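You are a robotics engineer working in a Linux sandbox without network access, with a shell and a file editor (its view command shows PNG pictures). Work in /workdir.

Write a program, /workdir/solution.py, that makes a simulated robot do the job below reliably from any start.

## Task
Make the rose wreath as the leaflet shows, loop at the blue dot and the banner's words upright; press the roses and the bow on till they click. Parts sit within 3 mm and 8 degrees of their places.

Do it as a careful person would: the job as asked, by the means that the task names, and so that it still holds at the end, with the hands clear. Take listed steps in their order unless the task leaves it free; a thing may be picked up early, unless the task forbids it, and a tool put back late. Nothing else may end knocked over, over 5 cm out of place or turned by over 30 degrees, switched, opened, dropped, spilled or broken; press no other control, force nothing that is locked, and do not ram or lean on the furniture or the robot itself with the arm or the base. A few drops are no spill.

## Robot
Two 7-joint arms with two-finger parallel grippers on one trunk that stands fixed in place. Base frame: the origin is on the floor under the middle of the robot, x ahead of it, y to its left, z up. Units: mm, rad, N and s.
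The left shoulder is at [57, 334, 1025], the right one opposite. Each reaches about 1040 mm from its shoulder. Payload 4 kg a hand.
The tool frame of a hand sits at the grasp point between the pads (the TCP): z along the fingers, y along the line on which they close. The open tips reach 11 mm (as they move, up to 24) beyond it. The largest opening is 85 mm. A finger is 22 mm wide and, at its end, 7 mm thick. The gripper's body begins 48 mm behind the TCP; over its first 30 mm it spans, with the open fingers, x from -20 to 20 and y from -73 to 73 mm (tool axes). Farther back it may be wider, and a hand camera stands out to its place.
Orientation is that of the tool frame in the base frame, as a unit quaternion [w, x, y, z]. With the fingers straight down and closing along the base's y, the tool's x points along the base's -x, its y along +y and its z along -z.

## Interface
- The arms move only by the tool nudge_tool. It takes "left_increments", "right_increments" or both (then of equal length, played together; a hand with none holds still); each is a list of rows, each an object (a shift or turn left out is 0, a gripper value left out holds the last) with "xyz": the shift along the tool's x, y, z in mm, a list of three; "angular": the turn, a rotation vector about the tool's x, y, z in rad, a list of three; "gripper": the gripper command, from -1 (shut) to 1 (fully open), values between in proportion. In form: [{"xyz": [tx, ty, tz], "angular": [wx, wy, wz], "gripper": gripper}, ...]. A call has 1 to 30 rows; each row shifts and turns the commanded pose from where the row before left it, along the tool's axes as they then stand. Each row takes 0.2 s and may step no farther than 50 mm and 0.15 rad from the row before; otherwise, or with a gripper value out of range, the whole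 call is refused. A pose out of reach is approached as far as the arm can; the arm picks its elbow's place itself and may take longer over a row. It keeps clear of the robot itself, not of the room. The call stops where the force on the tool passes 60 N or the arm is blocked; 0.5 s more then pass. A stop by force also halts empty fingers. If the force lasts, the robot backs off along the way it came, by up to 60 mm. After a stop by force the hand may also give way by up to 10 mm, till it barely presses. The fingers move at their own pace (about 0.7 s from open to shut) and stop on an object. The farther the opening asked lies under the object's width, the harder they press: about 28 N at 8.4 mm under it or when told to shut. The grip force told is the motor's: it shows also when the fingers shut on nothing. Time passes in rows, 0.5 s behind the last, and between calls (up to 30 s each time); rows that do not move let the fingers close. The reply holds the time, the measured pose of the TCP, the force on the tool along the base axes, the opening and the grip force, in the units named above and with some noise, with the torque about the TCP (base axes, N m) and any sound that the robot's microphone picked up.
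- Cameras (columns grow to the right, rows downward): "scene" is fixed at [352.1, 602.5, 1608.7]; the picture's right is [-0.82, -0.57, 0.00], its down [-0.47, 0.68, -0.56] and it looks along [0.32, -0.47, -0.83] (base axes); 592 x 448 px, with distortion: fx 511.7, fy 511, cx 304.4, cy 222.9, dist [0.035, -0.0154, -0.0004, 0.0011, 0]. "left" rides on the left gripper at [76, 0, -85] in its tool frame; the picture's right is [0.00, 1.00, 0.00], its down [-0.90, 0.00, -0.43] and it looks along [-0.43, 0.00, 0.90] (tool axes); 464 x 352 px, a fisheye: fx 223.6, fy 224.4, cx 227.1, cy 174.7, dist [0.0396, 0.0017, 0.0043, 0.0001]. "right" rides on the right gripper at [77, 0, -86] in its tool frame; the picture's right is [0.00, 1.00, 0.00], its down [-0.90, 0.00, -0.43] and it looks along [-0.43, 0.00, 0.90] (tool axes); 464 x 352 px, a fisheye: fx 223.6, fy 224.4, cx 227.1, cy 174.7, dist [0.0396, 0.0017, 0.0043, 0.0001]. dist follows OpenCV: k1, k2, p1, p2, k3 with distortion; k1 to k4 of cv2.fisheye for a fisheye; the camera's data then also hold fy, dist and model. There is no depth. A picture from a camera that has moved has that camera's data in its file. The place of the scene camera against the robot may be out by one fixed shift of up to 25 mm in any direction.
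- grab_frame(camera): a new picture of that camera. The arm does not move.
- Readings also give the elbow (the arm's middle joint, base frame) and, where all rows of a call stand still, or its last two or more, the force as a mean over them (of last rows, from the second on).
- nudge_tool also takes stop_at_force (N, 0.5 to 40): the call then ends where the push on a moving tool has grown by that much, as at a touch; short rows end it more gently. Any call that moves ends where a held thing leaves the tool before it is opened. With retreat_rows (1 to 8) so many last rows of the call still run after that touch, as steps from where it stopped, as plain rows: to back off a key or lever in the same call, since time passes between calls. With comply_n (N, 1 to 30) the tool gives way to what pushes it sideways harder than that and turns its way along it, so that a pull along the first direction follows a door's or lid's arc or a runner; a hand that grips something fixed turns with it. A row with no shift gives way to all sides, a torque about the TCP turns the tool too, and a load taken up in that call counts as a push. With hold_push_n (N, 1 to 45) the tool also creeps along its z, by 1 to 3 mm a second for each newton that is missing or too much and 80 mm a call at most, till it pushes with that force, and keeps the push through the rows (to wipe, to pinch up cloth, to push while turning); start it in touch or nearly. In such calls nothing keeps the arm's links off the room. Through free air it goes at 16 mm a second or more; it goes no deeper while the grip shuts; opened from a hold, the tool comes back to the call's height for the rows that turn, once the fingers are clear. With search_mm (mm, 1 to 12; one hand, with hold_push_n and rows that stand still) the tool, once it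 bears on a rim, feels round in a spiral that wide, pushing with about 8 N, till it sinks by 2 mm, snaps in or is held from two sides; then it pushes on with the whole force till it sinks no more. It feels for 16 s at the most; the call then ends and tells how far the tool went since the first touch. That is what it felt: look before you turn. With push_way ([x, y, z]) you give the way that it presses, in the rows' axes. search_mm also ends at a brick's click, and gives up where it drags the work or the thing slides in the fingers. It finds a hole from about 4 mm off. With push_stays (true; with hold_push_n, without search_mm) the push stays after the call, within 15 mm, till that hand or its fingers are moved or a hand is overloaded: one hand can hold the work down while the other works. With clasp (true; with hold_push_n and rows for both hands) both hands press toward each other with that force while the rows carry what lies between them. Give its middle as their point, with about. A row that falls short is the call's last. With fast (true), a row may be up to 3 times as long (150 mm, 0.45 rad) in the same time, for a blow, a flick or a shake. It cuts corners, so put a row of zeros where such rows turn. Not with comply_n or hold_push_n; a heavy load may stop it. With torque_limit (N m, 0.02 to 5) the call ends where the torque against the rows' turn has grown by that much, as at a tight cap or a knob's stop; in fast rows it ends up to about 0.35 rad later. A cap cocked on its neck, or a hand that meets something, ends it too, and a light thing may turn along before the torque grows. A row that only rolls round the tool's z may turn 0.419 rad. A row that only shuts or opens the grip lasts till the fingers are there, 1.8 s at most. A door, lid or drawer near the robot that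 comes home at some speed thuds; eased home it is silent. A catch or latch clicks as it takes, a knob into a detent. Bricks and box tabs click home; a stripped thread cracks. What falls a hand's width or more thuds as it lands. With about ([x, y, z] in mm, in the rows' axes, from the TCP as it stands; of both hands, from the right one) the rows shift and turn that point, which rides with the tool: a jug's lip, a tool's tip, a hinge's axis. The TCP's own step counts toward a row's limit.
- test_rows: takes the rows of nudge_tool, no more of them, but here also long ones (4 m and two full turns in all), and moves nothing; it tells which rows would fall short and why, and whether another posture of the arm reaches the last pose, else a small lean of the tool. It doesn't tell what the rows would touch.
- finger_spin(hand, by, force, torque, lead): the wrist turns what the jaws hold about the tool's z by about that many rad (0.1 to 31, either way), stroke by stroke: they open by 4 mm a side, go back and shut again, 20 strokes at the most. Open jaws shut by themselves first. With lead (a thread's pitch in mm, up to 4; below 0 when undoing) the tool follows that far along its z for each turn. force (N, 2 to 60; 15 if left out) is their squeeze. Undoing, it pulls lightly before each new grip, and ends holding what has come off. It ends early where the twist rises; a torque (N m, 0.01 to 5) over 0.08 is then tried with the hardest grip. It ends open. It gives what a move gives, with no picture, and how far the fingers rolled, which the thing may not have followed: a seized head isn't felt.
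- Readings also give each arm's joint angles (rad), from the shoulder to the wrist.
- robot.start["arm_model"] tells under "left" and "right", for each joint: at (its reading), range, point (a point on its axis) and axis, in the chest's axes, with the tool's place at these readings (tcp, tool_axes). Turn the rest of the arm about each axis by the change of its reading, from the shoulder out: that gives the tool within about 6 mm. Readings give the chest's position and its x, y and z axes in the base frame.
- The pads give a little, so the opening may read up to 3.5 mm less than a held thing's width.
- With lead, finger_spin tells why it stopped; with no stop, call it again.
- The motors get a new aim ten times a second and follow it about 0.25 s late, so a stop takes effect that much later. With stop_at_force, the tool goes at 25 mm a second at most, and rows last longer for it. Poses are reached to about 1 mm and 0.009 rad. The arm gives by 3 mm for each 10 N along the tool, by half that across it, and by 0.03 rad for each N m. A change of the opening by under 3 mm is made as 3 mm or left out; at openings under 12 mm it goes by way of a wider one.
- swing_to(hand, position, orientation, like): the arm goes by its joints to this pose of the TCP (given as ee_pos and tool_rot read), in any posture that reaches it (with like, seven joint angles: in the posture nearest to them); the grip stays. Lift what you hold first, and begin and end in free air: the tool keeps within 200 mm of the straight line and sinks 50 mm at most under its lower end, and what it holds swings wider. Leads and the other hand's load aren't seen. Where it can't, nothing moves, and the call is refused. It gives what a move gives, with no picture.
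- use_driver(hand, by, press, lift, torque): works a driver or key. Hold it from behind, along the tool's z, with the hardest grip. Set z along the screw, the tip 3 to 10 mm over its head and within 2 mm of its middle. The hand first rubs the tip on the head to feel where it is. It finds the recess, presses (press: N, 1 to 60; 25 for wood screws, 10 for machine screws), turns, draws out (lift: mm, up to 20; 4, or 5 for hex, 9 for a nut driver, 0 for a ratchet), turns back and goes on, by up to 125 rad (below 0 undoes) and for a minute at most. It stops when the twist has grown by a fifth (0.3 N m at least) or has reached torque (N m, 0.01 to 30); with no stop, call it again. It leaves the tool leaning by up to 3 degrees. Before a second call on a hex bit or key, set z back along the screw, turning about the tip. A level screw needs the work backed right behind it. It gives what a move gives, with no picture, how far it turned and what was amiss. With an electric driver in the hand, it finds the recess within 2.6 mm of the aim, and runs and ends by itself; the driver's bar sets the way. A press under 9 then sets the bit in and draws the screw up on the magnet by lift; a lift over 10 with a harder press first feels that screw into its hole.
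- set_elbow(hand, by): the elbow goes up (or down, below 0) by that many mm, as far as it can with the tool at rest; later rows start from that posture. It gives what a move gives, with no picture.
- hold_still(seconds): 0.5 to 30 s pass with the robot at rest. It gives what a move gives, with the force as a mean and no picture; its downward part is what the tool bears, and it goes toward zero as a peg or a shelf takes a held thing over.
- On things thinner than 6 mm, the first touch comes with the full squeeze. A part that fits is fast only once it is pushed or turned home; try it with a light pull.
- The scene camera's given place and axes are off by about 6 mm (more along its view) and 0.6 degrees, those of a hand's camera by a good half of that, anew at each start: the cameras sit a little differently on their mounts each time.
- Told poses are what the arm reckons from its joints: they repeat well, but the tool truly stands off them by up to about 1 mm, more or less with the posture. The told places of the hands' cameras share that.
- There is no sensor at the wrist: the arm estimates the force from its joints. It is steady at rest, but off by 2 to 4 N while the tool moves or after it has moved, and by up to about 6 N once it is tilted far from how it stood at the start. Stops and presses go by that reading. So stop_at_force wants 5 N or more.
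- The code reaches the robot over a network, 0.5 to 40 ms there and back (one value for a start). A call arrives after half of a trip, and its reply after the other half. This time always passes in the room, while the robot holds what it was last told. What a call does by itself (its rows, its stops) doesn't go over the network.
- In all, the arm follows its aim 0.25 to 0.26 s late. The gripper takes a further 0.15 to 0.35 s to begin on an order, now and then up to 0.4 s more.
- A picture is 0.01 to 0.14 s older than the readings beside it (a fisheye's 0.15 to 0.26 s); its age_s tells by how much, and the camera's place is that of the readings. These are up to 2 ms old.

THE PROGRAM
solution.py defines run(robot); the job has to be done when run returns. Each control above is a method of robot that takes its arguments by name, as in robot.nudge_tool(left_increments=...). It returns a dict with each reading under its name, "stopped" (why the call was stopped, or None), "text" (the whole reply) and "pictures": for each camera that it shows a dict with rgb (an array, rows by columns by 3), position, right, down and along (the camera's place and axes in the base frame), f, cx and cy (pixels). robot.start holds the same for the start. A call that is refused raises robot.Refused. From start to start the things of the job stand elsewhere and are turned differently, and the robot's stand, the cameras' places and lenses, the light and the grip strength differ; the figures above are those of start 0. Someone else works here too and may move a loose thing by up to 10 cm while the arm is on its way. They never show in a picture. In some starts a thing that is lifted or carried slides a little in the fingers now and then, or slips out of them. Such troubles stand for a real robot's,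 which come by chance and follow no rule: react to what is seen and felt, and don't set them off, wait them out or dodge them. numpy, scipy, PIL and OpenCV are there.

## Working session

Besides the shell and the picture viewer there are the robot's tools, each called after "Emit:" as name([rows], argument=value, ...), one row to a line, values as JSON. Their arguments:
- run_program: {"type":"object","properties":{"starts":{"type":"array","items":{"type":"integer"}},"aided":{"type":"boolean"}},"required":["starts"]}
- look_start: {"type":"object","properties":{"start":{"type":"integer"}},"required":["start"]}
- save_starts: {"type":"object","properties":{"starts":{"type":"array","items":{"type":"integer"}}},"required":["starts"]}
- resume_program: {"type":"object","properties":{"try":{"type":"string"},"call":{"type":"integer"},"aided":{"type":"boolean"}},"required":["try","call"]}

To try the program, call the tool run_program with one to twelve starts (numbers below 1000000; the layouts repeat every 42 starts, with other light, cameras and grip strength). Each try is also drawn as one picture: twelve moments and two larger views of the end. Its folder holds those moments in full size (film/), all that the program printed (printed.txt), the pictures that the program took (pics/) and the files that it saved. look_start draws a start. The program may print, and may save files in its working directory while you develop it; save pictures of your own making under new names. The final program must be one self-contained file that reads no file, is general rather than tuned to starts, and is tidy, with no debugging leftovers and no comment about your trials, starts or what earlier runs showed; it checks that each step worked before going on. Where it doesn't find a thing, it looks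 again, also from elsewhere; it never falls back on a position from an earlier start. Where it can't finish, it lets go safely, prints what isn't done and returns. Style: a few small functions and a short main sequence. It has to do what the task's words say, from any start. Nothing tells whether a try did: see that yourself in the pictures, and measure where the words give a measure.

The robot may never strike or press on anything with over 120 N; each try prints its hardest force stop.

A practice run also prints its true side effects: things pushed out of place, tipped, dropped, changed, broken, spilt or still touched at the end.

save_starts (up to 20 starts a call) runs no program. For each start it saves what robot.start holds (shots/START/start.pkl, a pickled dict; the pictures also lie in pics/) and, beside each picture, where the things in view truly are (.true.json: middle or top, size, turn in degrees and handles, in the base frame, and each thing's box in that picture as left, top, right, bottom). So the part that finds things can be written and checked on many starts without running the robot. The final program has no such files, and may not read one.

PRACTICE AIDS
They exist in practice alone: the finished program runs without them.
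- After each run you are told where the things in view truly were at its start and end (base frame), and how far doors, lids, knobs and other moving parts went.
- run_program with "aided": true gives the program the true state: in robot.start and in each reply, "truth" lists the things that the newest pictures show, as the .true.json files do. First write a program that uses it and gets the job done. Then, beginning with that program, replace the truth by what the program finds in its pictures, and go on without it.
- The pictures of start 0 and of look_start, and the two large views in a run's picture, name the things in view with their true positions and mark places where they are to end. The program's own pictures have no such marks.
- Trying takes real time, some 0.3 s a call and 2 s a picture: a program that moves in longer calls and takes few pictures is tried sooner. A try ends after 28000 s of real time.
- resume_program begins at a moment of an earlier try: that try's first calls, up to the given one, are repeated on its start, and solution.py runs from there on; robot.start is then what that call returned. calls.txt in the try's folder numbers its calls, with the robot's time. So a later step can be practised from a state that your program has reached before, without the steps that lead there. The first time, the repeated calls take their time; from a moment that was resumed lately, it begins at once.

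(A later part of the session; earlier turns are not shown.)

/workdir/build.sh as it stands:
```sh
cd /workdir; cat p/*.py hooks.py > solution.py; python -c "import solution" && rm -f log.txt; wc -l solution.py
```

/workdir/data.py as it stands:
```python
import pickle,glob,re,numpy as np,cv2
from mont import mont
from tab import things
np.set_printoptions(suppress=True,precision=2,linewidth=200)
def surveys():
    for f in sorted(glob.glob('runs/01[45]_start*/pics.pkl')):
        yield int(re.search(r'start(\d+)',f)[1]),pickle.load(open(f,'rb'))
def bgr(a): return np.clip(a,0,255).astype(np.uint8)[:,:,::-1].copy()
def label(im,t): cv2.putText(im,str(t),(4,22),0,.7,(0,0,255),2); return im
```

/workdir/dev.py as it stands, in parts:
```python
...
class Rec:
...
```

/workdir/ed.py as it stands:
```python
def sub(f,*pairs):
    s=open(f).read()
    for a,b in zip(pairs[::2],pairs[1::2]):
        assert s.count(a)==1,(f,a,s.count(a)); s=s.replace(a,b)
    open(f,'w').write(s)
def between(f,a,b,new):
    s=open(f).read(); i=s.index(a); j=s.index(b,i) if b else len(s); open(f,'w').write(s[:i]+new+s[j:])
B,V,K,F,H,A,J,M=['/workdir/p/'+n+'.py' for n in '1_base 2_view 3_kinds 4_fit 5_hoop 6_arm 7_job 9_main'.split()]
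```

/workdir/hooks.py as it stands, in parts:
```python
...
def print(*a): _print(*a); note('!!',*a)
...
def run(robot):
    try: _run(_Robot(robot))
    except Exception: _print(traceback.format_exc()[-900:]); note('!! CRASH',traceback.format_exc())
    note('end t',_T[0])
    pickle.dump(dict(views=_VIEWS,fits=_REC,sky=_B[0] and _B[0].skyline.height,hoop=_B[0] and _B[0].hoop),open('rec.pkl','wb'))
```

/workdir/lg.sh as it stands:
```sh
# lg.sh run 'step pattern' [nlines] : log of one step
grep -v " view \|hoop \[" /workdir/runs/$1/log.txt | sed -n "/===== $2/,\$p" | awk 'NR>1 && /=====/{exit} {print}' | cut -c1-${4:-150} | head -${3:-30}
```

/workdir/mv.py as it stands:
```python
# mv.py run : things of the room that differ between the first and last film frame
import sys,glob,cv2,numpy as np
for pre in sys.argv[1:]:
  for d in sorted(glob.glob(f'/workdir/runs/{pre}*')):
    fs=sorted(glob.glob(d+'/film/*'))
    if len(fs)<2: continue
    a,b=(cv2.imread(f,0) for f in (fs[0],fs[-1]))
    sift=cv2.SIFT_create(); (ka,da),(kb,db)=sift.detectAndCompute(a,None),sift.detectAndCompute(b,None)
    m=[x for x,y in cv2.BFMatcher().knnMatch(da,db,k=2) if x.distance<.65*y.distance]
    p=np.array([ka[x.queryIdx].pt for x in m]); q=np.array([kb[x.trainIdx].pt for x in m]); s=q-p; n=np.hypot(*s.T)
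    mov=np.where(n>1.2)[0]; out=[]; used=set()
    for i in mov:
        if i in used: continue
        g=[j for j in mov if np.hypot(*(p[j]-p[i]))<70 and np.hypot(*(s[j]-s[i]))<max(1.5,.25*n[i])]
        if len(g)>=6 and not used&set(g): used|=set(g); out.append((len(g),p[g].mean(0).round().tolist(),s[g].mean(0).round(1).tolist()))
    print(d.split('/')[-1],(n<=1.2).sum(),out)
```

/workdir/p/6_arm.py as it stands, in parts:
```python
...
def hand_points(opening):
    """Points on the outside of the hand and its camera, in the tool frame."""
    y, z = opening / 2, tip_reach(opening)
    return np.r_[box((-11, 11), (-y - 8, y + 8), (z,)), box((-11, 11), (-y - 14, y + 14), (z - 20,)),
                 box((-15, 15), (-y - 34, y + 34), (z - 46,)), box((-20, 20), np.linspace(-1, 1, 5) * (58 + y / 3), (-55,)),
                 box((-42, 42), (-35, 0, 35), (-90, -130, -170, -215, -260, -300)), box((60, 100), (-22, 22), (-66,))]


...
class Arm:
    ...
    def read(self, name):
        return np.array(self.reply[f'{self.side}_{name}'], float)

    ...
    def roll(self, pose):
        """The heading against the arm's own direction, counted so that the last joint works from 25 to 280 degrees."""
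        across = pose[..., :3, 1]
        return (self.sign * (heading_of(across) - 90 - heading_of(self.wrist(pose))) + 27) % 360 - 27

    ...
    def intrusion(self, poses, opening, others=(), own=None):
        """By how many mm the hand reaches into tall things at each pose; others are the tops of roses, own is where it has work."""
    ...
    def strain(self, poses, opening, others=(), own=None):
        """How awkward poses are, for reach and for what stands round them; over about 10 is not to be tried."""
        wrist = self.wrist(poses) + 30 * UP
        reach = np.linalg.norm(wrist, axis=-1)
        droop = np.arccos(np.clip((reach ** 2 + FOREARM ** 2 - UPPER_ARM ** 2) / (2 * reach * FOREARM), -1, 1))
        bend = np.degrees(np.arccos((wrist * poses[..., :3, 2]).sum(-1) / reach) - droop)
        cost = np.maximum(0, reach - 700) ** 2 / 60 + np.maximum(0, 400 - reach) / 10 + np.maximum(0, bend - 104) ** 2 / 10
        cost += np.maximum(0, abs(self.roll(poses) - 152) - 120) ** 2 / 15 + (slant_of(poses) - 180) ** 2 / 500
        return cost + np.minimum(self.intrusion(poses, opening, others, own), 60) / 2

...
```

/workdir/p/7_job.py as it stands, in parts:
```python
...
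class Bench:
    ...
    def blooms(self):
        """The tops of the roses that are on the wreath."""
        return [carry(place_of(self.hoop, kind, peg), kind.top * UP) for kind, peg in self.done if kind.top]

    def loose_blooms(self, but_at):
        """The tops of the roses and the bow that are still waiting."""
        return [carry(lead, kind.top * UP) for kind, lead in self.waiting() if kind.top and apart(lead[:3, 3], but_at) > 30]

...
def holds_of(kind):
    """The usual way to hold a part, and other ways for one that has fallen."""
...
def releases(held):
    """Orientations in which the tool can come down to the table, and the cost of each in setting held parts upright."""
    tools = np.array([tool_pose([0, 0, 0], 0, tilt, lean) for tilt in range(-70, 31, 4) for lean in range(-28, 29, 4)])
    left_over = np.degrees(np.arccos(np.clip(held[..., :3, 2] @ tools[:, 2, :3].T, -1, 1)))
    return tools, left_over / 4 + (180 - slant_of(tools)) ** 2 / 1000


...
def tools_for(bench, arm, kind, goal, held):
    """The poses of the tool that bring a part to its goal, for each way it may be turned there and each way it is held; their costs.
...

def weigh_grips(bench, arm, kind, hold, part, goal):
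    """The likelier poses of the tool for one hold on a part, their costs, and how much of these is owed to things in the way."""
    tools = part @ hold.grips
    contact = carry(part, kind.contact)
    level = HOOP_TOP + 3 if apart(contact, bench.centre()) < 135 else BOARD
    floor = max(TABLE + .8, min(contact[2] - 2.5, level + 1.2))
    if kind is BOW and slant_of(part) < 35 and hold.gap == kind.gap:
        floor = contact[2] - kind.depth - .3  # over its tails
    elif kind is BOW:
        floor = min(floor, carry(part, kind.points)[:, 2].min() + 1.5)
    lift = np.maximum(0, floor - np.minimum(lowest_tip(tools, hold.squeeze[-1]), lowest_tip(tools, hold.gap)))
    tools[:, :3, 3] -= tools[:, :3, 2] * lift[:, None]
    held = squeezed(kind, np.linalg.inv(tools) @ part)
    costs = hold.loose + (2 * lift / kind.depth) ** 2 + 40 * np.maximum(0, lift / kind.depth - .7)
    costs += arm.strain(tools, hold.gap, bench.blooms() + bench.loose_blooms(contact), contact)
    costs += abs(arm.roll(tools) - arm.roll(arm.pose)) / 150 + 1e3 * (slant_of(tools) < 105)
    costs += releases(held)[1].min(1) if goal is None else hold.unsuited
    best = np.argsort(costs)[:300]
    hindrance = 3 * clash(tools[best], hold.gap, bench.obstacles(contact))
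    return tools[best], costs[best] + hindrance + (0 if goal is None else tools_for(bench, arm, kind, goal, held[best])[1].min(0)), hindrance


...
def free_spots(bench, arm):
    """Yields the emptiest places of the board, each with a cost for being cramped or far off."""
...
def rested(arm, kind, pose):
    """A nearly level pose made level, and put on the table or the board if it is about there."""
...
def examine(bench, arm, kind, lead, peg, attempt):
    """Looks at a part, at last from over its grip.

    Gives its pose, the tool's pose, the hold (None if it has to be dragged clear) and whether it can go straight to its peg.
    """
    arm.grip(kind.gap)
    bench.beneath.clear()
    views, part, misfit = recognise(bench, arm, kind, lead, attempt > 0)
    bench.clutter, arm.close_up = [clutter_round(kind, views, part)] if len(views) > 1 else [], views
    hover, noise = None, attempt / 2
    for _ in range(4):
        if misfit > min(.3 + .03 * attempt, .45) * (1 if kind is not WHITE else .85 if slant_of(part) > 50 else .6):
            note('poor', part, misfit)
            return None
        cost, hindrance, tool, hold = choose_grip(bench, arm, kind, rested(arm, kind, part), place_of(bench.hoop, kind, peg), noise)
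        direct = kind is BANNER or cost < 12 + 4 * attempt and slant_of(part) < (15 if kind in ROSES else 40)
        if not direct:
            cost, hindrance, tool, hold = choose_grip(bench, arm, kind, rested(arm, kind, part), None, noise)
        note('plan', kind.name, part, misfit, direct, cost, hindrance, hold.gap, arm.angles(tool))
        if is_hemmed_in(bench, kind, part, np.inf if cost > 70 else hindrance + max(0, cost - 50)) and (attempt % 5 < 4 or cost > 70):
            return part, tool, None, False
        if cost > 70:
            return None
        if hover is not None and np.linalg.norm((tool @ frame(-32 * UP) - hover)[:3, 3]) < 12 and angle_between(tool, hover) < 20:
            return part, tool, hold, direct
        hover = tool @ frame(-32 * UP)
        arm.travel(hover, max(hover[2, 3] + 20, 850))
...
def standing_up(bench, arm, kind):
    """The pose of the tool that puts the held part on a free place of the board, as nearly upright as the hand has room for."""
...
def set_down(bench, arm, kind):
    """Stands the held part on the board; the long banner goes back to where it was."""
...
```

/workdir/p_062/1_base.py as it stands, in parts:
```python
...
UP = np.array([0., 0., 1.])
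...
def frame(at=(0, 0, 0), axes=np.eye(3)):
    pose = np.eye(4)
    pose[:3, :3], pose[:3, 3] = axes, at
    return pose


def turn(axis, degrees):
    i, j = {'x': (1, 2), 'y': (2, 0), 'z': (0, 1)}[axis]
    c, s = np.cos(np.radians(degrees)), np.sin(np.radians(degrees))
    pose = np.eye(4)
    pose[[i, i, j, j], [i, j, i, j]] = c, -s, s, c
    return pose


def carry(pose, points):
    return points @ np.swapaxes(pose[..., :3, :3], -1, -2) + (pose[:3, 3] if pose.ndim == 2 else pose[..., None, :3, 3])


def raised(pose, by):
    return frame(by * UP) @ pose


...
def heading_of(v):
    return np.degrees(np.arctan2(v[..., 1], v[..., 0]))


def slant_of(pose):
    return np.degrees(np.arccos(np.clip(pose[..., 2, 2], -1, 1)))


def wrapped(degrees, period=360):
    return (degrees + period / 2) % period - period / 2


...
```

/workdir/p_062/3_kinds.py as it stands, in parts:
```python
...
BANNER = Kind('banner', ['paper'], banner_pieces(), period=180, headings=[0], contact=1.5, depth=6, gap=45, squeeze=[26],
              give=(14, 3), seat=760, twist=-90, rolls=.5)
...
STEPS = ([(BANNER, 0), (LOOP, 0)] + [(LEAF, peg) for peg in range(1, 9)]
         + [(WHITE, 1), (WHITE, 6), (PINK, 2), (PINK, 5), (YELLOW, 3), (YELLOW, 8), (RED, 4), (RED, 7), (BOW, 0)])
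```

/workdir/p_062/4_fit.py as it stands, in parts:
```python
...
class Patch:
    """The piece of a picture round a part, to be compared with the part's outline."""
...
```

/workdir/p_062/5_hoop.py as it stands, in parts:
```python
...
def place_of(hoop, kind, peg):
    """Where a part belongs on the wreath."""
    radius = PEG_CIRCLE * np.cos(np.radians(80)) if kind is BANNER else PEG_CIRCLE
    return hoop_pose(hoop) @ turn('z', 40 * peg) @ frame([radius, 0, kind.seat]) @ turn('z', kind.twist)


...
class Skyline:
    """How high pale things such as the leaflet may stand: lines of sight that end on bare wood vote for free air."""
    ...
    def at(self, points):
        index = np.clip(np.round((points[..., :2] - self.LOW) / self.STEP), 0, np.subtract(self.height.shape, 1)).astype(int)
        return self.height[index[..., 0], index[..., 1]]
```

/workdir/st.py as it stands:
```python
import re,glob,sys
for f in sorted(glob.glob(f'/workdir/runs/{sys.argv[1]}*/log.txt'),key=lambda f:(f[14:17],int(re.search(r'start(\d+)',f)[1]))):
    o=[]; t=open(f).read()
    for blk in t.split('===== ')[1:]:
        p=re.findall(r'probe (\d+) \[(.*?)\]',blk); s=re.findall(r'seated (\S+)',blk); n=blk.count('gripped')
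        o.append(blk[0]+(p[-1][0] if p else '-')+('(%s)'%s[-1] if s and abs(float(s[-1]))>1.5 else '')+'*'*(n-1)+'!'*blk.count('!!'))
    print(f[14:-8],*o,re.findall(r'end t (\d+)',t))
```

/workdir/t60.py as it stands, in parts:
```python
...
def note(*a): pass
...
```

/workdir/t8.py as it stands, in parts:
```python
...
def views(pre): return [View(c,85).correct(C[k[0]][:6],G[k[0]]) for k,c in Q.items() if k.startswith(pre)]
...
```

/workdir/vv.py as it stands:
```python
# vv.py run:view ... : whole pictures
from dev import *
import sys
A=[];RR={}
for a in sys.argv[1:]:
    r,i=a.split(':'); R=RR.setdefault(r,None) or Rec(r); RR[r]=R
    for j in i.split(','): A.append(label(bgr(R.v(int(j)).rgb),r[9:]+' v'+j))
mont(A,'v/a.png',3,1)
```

```bash
cd /workdir; python - <<'E'
from ed import *
between(F,"    guesses = [level @ frame([x, y, 0])","    for _ in range(6):\n        rest",'''    guesses = [level @ frame([x, y, 0]) @ turn('z', by) for x, y, by in product(range(-48, 49, 6), range(-30, 31, 5), range(0, 180, 12))]
    patch = Patch(views[0], kind, pose, 70)
    seen = (patch.seen * patch.weight)[::2, ::2].ravel()

    def drawn(guess):
        return (patch.drawn(guess)[0] * patch.weight)[::2, ::2].ravel()

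    def overhang(guess):
        image = drawn(guess)
        return image @ (1 - seen) / (image.sum() + 1)

    guesses = sorted(guesses, key=overhang)[:150]
    images = np.array([drawn(guess) for guess in guesses])
    errors = [np.square(np.maximum(image, images) - seen).sum(1) for image in images]
    pair = [guesses[index] for index in np.unravel_index(np.argmin(errors), np.shape(errors))]
''')
between(J,"def standing_up(","def set_down(",'''def standing_up(bench, arm, kind):
    """The pose of the tool that puts the held part on a free place of the board, as nearly upright as the hand has room for."""
    options, (tools, costs) = [], releases(arm.held)
    for tool, cost in zip(tools[costs < costs.min() + 5], costs[costs < costs.min() + 5]):
        tool = frame(-carry(tool @ arm.held, kind.middle)) @ tool
        hand = carry(tool, hand_points(arm.gap))[:, 2]
        lowest = min(carry(tool @ arm.held, kind.points)[:, 2].min(), hand[:8].min() - 1, hand[8:].min() - 20)
        options += [(turn('z', heading) @ raised(tool, -lowest), cost) for heading in range(0, 360, 15)]
    tools, costs = map(np.array, zip(*options))
    goal = place_of(bench.hoop, *STEPS[len(bench.done)])
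    askew = abs(wrapped(heading_of((tools @ arm.held)[:, :3, 0]) - heading_of(goal[:3, 0]), kind.period)) * (kind not in ROSES)
    costs += askew / 30 - (slant_of(tools) - 180) ** 2 / 125
    tall = [top + 12 * UP for top in bench.blooms() + bench.loose_blooms(arm.taken_from[:3, 3])]

    def best_at(spot, cramped):
        there = frame(spot) @ tools
        total = costs + cramped + 3 * arm.strain(there, arm.gap, tall) + arm.strain(there @ frame(-60 * UP), arm.gap)
        total += abs(arm.roll(there) - arm.roll(arm.pose)) / 150
        return total.min(), there[total.argmin()]

    return min((best_at(*spot) for spot in free_spots(bench, arm)), key=lambda option: option[0])[1]


''')
E
python t60.py | grep "standing\|untangle\|rss"; sh lg.sh 065_start263 'bow 0' 120 150 | grep -v pinch
```

```text
base rss 95
standing kept 0 peak 17 MB  0.6s
untangle kept 1 peak 22 MB  2.2s
rss 515
c578 ===== bow 0 t 866.00
c581 first <674.8 -400.2 757.7|-158.2 0.7 0.7> 0.03
c581 plan bow <674.8 -400.2 757.7|-158.2 0.7 0.7> 0.03 False 2.50 0.00 74 [-68.2 -9.3 -3.7]
c583 plan bow <675.1 -400.8 756.0|-158.5 0.0 -0.0> 0.05 False 2.30 0.00 74 [-68.5 -9.3 -3.7]
c602 gripped 59.80 6.20
c603 standing 16560 0.13 [np.float64(0.0), np.float64(0.0), np.float64(0.0), np.float64(0.0), np.float64(0.0), np.float64(0.0), np.float64(0.0), np.fl
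c603 set down <601.4 -224.4 756.0|-119.8 -0.1 -0.1> [-30.0 -5.0 -8.7]
c610 first <602.3 -225.3 757.5|-120.0 -0.4 0.9> 0.03
c617 tries (0.054, 0) (0.055, 0) (0.056, 0) (0.057, 0) (0.057, 1) (0.059, 1) (0.131, 11) (0.148, 12)
c617 plan bow <602.2 -225.5 756.9|-119.9 -0.4 0.2> 0.05 False 0.44 0.00 34 [-119.9 -4.3 2.5]
c619 plan bow <602.1 -225.4 756.0|-119.9 -0.0 -0.0> 0.06 False 0.40 0.00 34 [-119.9 -4.3 2.5]
c633 gripped 16.30 5.80
c634 standing 18240 0.31 [np.float64(0.0), np.float64(0.0), np.float64(0.0), np.float64(0.0), np.float64(0.0), np.float64(0.0), np.float64(0.0), np.fl
c634 set down <498.8 -217.2 756.1|-90.0 -1.1 -0.0> [-90.0 -6.0 0.0]
c641 first <500.2 -220.5 756.6|-89.3 -0.9 0.7> 0.04
c648 tries (0.041, 0) (0.042, 0) (0.042, 1) (0.043, 0) (0.043, 1) (0.044, 1) (0.958, 156)
c648 plan bow <500.2 -219.9 757.3|-89.3 0.4 0.5> 0.04 False 1.06 0.00 34 [-89.3 0.0 0.0]
c650 plan bow <500.0 -220.0 756.1|-89.1 0.0 -0.0> 0.06 False 0.42 0.00 34 [-89.1 -5.0 -0.1]
c669 gripped 16.00 8.90
c670 standing 18240 0.30 [np.float64(0.0), np.float64(0.0), np.float64(0.0), np.float64(0.0), np.float64(0.0), np.float64(0.0), np.float64(0.0), np.fl
c670 set down <596.8 -243.2 756.1|-90.0 -1.0 0.0> [-90.0 -6.0 0.0]
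c677 first <598.5 -247.9 757.7|-88.8 -0.4 0.9> 0.04
c684 tries (0.043, 0) (0.044, 0) (0.044, 1) (0.045, 1) (0.409, 35) (0.947, 159)
c684 plan bow <598.3 -247.9 757.3|-88.9 0.4 0.6> 0.04 False 1.07 0.00 34 [-88.9 0.0 0.0]
c686 plan bow <598.2 -247.9 756.1|-88.8 0.0 -0.0> 0.06 False 0.42 0.00 34 [-88.8 -5.0 -0.1]
c704 gripped 16.00 8.90
c705 standing 18720 0.36 [np.float64(0.0), np.float64(0.0), np.float64(0.0), np.float64(0.0), np.float64(0.0), np.float64(0.0), np.float64(0.0), np.fl
c705 set down <492.8 -263.3 756.2|-90.0 -1.3 0.0> [-90.0 -6.0 0.0]
c712 first <494.5 -268.4 757.7|-88.8 -0.5 0.9> 0.04
c719 tries (0.044, 1) (0.045, 1) (0.046, 1) (0.047, 2) (0.053, 2) (0.963, 159)
c719 plan bow <494.4 -268.1 756.9|-88.9 1.1 0.6> 0.04 False 1.17 0.00 34 [-88.9 -10.0 -0.2]
c721 plan bow <494.3 -268.4 756.1|-88.8 0.0 -0.1> 0.06 False 0.43 0.00 34 [-88.8 -5.0 -0.1]
c735 gripped 16.30 6.10
c736 standing 18720 0.39 [np.float64(0.0), np.float64(0.0), np.float64(0.0), np.float64(0.0), np.float64(0.0), np.float64(0.0), np.float64(0.0), np.fl
c736 set down <596.8 -273.3 756.2|-90.0 -1.4 -0.0> [-90.0 -6.0 0.0]
c743 first <599.2 -277.0 756.6|-89.3 -1.4 0.6> 0.04
c750 tries (0.042, 0) (0.042, 1) (0.043, 0) (0.043, 1) (0.044, 1) (0.047, 2) (0.964, 156)
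c750 plan bow <598.8 -276.2 756.9|-89.3 1.5 0.2> 0.04 True 30.92 0.00 34 [-89.3 5.0 0.1]
c752 plan bow <598.8 -276.4 756.1|-89.2 0.0 -0.0> 0.05 True 30.34 0.00 34 [-89.2 5.0 0.1]
c766 gripped 16.70 6.50
c769 in hand <-2.7 1.0 0.5|-0.1 2.0 3.2> 0.05
c769 peg [1.0 0.0 0.0] 0.55 [-0.4 0.5 9.4]
c769 detour <666.6 -59.5 855.7|84.0 -5.0 179.9> <678.3 -0.8 855.7|84.3 -3.9 -178.1> 638.32
c772 probe 0 [0.0 0.0 0.0] 3.58 [-2.9 -2.0 7.9] 6.60
c777 probe 1 [0.1 1.5 -0.0] 3.73 [-2.4 -1.1 7.8] 6.90
c780 probe 2 [1.4 0.6 0.1] 3.62 [-2.4 -1.6 8.5] 6.60
c784 probe 3 [1.2 -0.9 0.1] 3.68 [-3.3 -1.5 7.6] 6.80
c789 probe 4 [-0.1 -1.5 0.0] -0.40 [-2.8 -1.5 3.5] 6.50
c790 seated -0.20 [-2.3 -1.7 4.8]
c791 in hand <0.2 -0.3 0.4|0.0 -1.3 -0.4> 0.07
c791 on peg <0.8 -1.7 2.6|0.1 -0.2 0.8>
c794 check <-0.3 -0.7 1.5|0.7 -0.3 -0.3> 0.05
c795 detour <676.5 -1.9 848.1|84.3 -4.0 -178.1> <679.7 2.6 834.3|144.4 15.0 180.0> 639.73
c797    event None snap 
c797 press 7 1.05 [-6.7 -3.3 15.9] True
c803 check <-0.0 0.2 1.5|0.6 -0.2 -0.0> 0.04
c803 final True
c805 end t 1276.70
```

```bash
cd /workdir; python - <<'E'
from dev import *
R=Rec('065_start263'); sk=Skyline(); sk.height=R.sky
np.set_printoptions(linewidth=200)
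xs=np.arange(660,860,16.)
print('     ',xs.astype(int))
for y in range(120,-130,-24): print('%5d'%y,sk.at(np.c_[xs,0*xs+y]).astype(int))
print([ (i,d['call']) for i,d in enumerate(R.views)][-8:])
E
python vv.py 065_start263:0,1,2,9,27,-3
```

```text
      [660 676 692 708 724 740 756 772 788 804 820 836 852]
  120 [ 750  750  750  826  864  907  950  991 1031 1040 1040 1040 1040]
   96 [ 750  750  750  817  861  905  949  993 1037 1040 1040 1040 1040]
   72 [ 750  750  750  826  864  907  950  994 1037 1040 1040 1040 1040]
   48 [ 750  750  750  826  864  907  950  994 1037 1040 1040 1040 1040]
   24 [ 750  750  750  817  861  905  949  993 1037 1040 1040 1040 1040]
    0 [ 750  750  750  839  883  923  962 1003 1040 1040 1040 1040 1040]
  -24 [ 750  750  750  839  883  923  962 1003 1040 1040 1040 1040 1040]
  -48 [ 750  750  750  817  861  905  949  993 1037 1040 1040 1040 1040]
  -72 [ 750  750  750  839  874  913  955  997 1040 1040 1040 1040 1040]
  -96 [ 750  750  750  839  883  927  971 1011 1040 1040 1040 1040 1040]
 -120 [ 750  750  750  826  864  907  950  991 1031 1040 1040 1040 1040]
[(179, 748), (180, 750), (181, 752), (182, 769), (183, 791), (184, 794), (185, 801), (186, 803)]
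```

View /workdir/v/a.png

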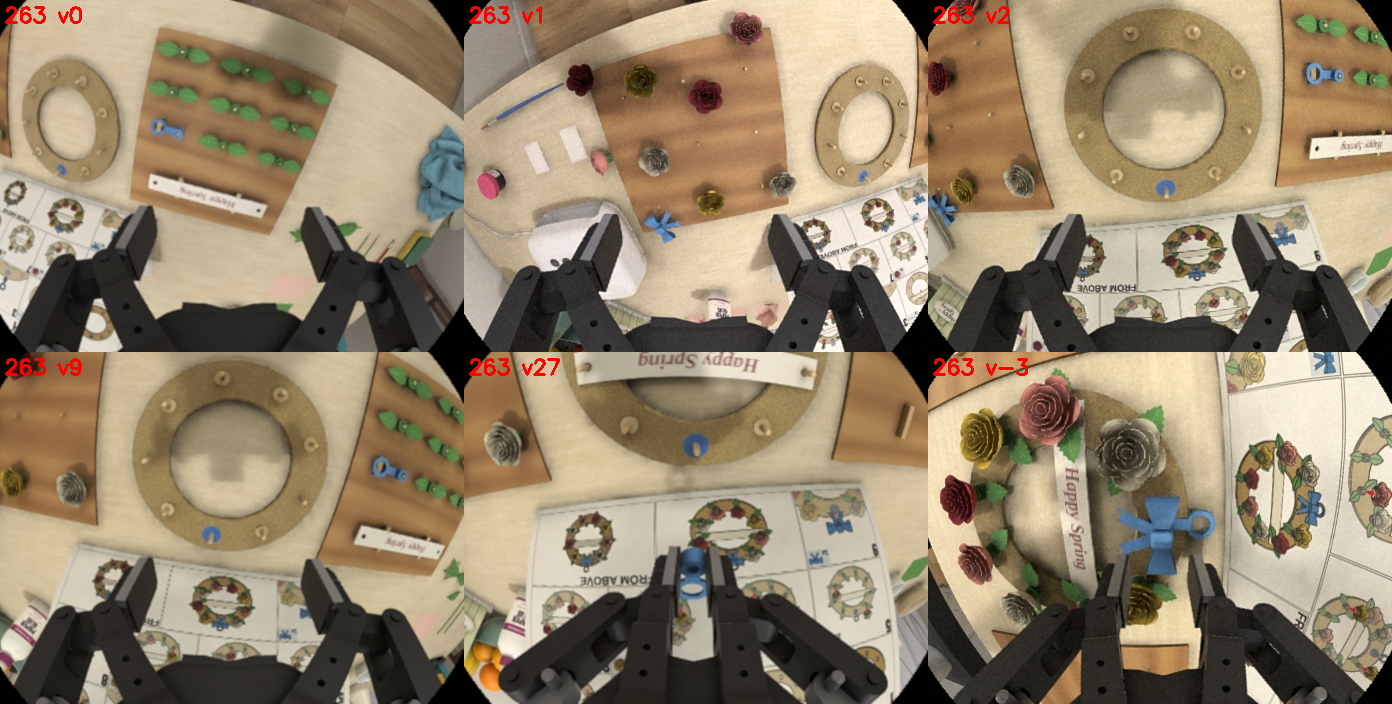

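```bash
cd /workdir; python - <<'E'
from ed import *
sub(A,"return cost + np.minimum(self.intrusion(poses, opening, others, own), 60) / 2","return cost + np.interp(self.intrusion(poses, opening, others, own), [0, 60, 200], [0, 30, 44])")
sub(J,'''def weigh_grips(''','''def least_cost(bench, arm, kind, goal):
    """What it costs to bring a part to its goal even when it is held at its best."""
    hold = holds_of(kind)[0]
    costs = hold.loose + hold.unsuited
    best = np.argsort(costs)[:100]
    return (tools_for(bench, arm, kind, goal, np.linalg.inv(hold.grips[best]))[1] + costs[best]).min()


def weigh_grips(''','''    hover, noise = None, attempt / 2
''','''    goal, hover, noise = place_of(bench.hoop, kind, peg), None, attempt / 2
    bearable = max(12, least_cost(bench, arm, kind, goal) + 5) + 4 * attempt
''','''rested(arm, kind, part), place_of(bench.hoop, kind, peg), noise)
        direct = kind is BANNER or cost < 12 + 4 * attempt and''','''rested(arm, kind, part), goal, noise)
        direct = kind is BANNER or cost < bearable and''',"note('plan', kind.name, part, misfit, direct, cost, hindrance,","note('plan', kind.name, part, misfit, direct, cost, bearable, hindrance,")
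E
sed -n '/===== loop/,/===== leaf pair 1/p' runs/065_start263/log.txt | cut -c1-130 | sed -n 7,16p; python t51.py $(ls runs | grep "^065_" | grep -v 300) | grep AT | cut -c1-120
```

```text
c75 gripped 16.00 29.20
c76 detour <547.9 233.2 823.7|88.7 15.0 177.1> <702.5 -8.0 893.7|174.3 14.9 177.3> 662.51
c79    view 27 left [701.4 -7.5 893.9] [-5.2 1.2 -15.1]
c79 in hand <-0.1 0.2 -0.0|0.1 -0.5 0.1> 0.04
c79 hoop [27] [585.5 10.9 354.7] 174
c79 peg [0.8 0.0 0.0] 1.36 [-7.4 -0.5 18.4]
c79 detour <702.4 -7.9 893.6|174.4 14.9 177.3> <673.0 1.8 823.7|174.7 14.3 177.4> 662.42
c82 probe 0 [0.0 0.0 0.0] 1.27 [3.0 -1.2 1.5] 29.40
c83 seated 0.19 [1.0 1.1 -0.7]
c84    view 28 left [671.9 2.1 787.9] [-5.0 1.4 -14.4]
065_start263 c 791 AT <677.1 -1.5 810.5|84 -4.0 -178.0> 49
065_start263 c 794 AT <676.9 -2.2 847.0|84 -4.1 -178.0> 16
065_start296 c 314 AT <655.4 -272.8 817.3|71 -0.2 153.0> 22
065_start296 c 323 AT <671.1 -280.7 787.5|75 -5.4 158.3> 82
065_start297 c 374 AT <789.2 -121.2 789.5|8 -20.0 -179.9> 48
065_start298 c 526 AT <670.6 -395.8 870.4|130 0.0 179.9> 14
065_start307 c 389 AT <807.2 -230.2 813.5|-14 -15.3 -177.7> 106
065_start307 c 391 AT <809.3 -253.4 817.7|-7 -9.4 -156.4> 48
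065_start307 c 400 AT <815.0 -240.5 788.2|-8 -10.2 -158.4> 106
065_start312 c 329 AT <766.4 -258.2 790.0|-11 -20.0 -179.9> 7
065_start313 c 327 AT <783.1 -212.9 788.3|28 -39.9 179.7> 60
```

```bash
cd /workdir; python - <<'E'
s=open('hooks.py').read()
s=s.replace("note('end t',_T[0])","import resource; note('rss',resource.getrusage(0).ru_maxrss//1024); note('end t',_T[0])")
open('hooks.py','w').write(s)
E
sh build.sh
```

```text
1672 solution.py
```

Emit:
run_program(starts=[300,332,335,294,295,299,301,302,303,304,305,306])

```text
start 300: the simulator could not run this start; take another

start 332: the simulator could not run this start; take another

start 335: the program ran to its end; ended at 1055 s after 665 calls; force stops 0; side effects: none; picture: runs/066_start335/film.png
truly, at the start (base frame, mm): wreath hoop middle [670.0, -138.0, 765.0], turned -94.0 degrees; greeting banner middle [736.0, 161.0, 769.0], turned -87.0 degrees; hanging loop middle [646.0, 67.0, 769.0], turned -177.0 degrees; leaf pair middle [521.0, 242.0, 768.0], turned -87.0 degrees; leaf pair middle [526.0, 150.0, 768.0], turned -87.0 degrees; leaf pair middle [531.0, 58.0, 768.0], turned -87.0 degrees; leaf pair middle [579.0, 245.0, 768.0], turned -87.0 degrees; leaf pair middle [584.0, 153.0, 768.0], turned -87.0 degrees; leaf pair middle [589.0, 61.0, 768.0], turned -87.0 degrees; leaf pair middle [637.0, 248.0, 768.0], turned -87.0 degrees; leaf pair middle [642.0, 156.0, 768.0], turned -87.0 degrees; wreath rose middle [646.0, -461.0, 774.0], turned -6.0 degrees; wreath rose middle [572.0, -313.0, 774.0], turned -4.0 degrees; wreath rose middle [793.0, -459.0, 774.0], turned -81.0 degrees; wreath rose middle [555.0, -601.0, 765.0], turned 5.0 degrees;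 wreath rose middle [628.0, -541.0, 774.0], turned 30.0 degrees
truly, at the end (base frame, mm): wreath hoop middle [555.0, -136.0, 765.0], turned -95.0 degrees; greeting banner middle [571.0, -137.0, 761.0], turned -94.0 degrees; hanging loop middle [666.0, -145.0, 765.0], turned -94.0 degrees; leaf pair middle [514.0, -52.0, 767.0], turned -44.0 degrees; leaf pair middle [501.0, -213.0, 767.0], turned -103.0 degrees; leaf pair middle [465.0, -162.0, 767.0], turned -144.0 degrees; leaf pair middle [471.0, -98.0, 767.0], turned 176.0 degrees; leaf pair middle [631.0, -82.0, 767.0], turned -125.0 degrees; leaf pair middle [563.0, -229.0, 767.0], turned -64.0 degrees; leaf pair middle [621.0, -201.0, 767.0], turned -24.0 degrees; leaf pair middle [578.0, -47.0, 767.0], turned -84.0 degrees; wreath rose middle [631.0, -82.0, 789.0], turned 26.0 degrees; wreath rose middle [465.0, -161.0, 789.0], turned 26.0 degrees; wreath rose middle [621.0, -202.0, 789.0], turned -63.0 degrees; wreath rose middle [564.0, -229.0, 789.0], turned 117.0 degrees; wreath rose middle [578.0, -46.0, 789.0], turned 76.0 degrees
Peg 3: the right arm was stopped: stopped in row 6 (right hand): the held thing left the tool; the commanded pose is now the measured one.

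start 294: the simulator could not run this start; take another

start 295: the simulator could not run this start; take another

start 299: the simulator could not run this start; take another

start 301: the simulator could not run this start; take another

start 302: the simulator could not run this start; take another

start 303: the simulator could not run this start; take another

start 304: the simulator could not run this start; take another

start 305: the simulator could not run this start; take another

start 306: the simulator could not run this start; take another
```

```bash
cd /workdir; python st.py 066; python mv.py 066; grep -B1 "final" runs/066*/log.txt | grep check | cut -c1-120; grep -h rss runs/066*/log.txt | tr '\n' ' '
```

```text
066_start294 b4 l0 l0 l0 l0 l4 l0 l0 l4 l0 w0 w0 p0 p0 y0 y0 r- []
066_start295 b0 l2***!!! l0 l0 l0 l0 l0 l0 l0 l0 w2 w- []
066_start299 b0 l0 l0 l0 l0 l0 l0 l0 l0 l0 w0 w0 p0 p0 y0 y0 r0 r0 b4* []
066_start300 b0 l0 l0 l0 l0 l0 l0 l0 l0 l0 w0 w0* p0 p0* y0 y0 r- []
066_start301 b0 l0 l0 l0 l0 l0 l0 l0 l1 l0 w0 w0 p0 p0 y0 y0 r0 r-*! []
066_start302 b4 l0 l5 l0 l4 l0 l0 l0 l0 l0 w0 w0 p0 p0 y0 y0 r0 r0 b- []
066_start303 b0 l0 l0 l2 l3 l0 l0 l0 l3 l0 w0 w0 p0 p0 y0 y0* r0 r- []
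066_start304 b0 l0 l0 l0 l0 l0 l0 l0 l4 l0 w0 w0 p0 p0 y0 y0 r0 r0* b- []
066_start305 b0 l0 l0 l0 l3 l3 l0 l0 l0 l0 w0 w0 p0 p0* y0 y0 r0 r- []
066_start306 b0 l0 l0 l0 l0 l0 l1 l0 l0 l0 w0 w0 p0* p0* y0 y0 r0 r- []
066_start332 b0 l0 l0 l0 l0 l0 l0 l0 l0 l0 w0 w2 p0 p0 y0 y0 r0 r3 b- []
066_start335 b0 l0 l0 l0 l0 l0 l0 l0 l0 l0 w0 w0 p0 p0 y0**! y0 r0 r0* b0 ['1055']
066_start335 482 []
runs/066_start335/log.txt-c663 check <0.7 0.9 1.5|-1.4 -0.2 -0.1> 0.05
c665 rss 374 
```

```bash
cd /workdir; grep -n "\.raw\|\.rgb\|\.taken\|\.masks" p/*.py dev.py hooks.py | cut -c1-170
```

```text
p/2_view.py:15:        self.raw = picture['rgb'].astype(np.float32)
p/2_view.py:31:        self.rgb, self.masks, self.taken = self.raw * np.float32(gains), {}, {}
p/2_view.py:32:        v, u = np.indices(self.raw.shape[:2])
p/2_view.py:64:        fill(self.taken.setdefault(colour, np.zeros_like(self.open)), self.pixels(points), 1)
p/2_view.py:77:        return self.open * (1 - cv2.dilate(self.taken.get(colour, 0 * self.open), disc(7)))
p/2_view.py:81:        if colour not in self.masks:
p/2_view.py:82:            red, green, blue = np.moveaxis(cv2.GaussianBlur(self.rgb, (0, 0), .7), -1, 0)
p/2_view.py:84:            self.masks[colour] = np.float32(COLOURS[colour]((red - green) / light, (blue - green) / light, np.log(light)))
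p/2_view.py:85:        return self.masks[colour]
p/4_fit.py:69:        light = np.log(cv2.getRectSubPix(view.raw.sum(-1), (size, size), tuple(map(float, pixel))) + 20)
p/4_fit.py:158:    across = np.concatenate([np.log(view.sample(view.raw[..., 0], carry(leaf, blades)) + 10).mean(1) for view in views])
p/5_hoop.py:22:        gx, gy = np.gradient(cv2.GaussianBlur(np.log(view.sample(view.raw, grid)[..., 2] + 10), (0, 0), 1))
p/5_hoop.py:29:        red, _, blue = np.moveaxis(view.sample(view.raw, band) + 10, -1, 0)
p/5_hoop.py:48:    colour = view.sample(view.rgb, rim[:, None, None] + out[:, None, None] * steps[:, None] + along).mean(1) + 3
p/5_hoop.py:93:    red, green, blue = np.moveaxis(np.log(view.sample(view.rgb, grid) + 5), -1, 0)
p/5_hoop.py:110:    colours = cv2.blur(view.raw, (3, 3))[view.open > 0] + 1
p/5_hoop.py:119:    colours = np.concatenate([view.sample(view.raw, band)[view.sample(view.open, band) > .9] for view in views]) + 1
p/6_arm.py:24:        self.clicked, self.held, self.gap, self.taken_from, self.at_grip = False, None, 85, None, None
p/7_job.py:470:    arm.held, arm.taken_from = squeezed(kind, np.linalg.inv(arm.measured()) @ part[None])[0], part
p/7_job.py:602:    tall = [top + 12 * UP for top in bench.blooms() + bench.loose_blooms(arm.taken_from[:3, 3])]
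p/7_job.py:615:    tool = arm.taken_from @ np.linalg.inv(arm.held) if kind is BANNER else standing_up(bench, arm, kind)
dev.py:6:    c=np.concatenate([v.sample(v.raw,pts)[v.sample(v.open,pts)>.9] for v in V]); l=np.median(np.log((c+1)/(c[:,1:2]+1)),0)
dev.py:9:    v=p.view; h,w=p.seen.shape[:2]; im=cv2.resize(bgr(v.rgb[p.low[1]:p.low[1]+h,p.low[0]:p.low[0]+w]*(.6+.4*p.weight[...,:1])),None,fx=s,fy=s,interpolation=cv2.I
```

```bash
cd /workdir; sh build.sh; rm -rf runs/00[0-9]_* runs/0[1-4][0-9]_*/pics
```

```text
1682 solution.py
```

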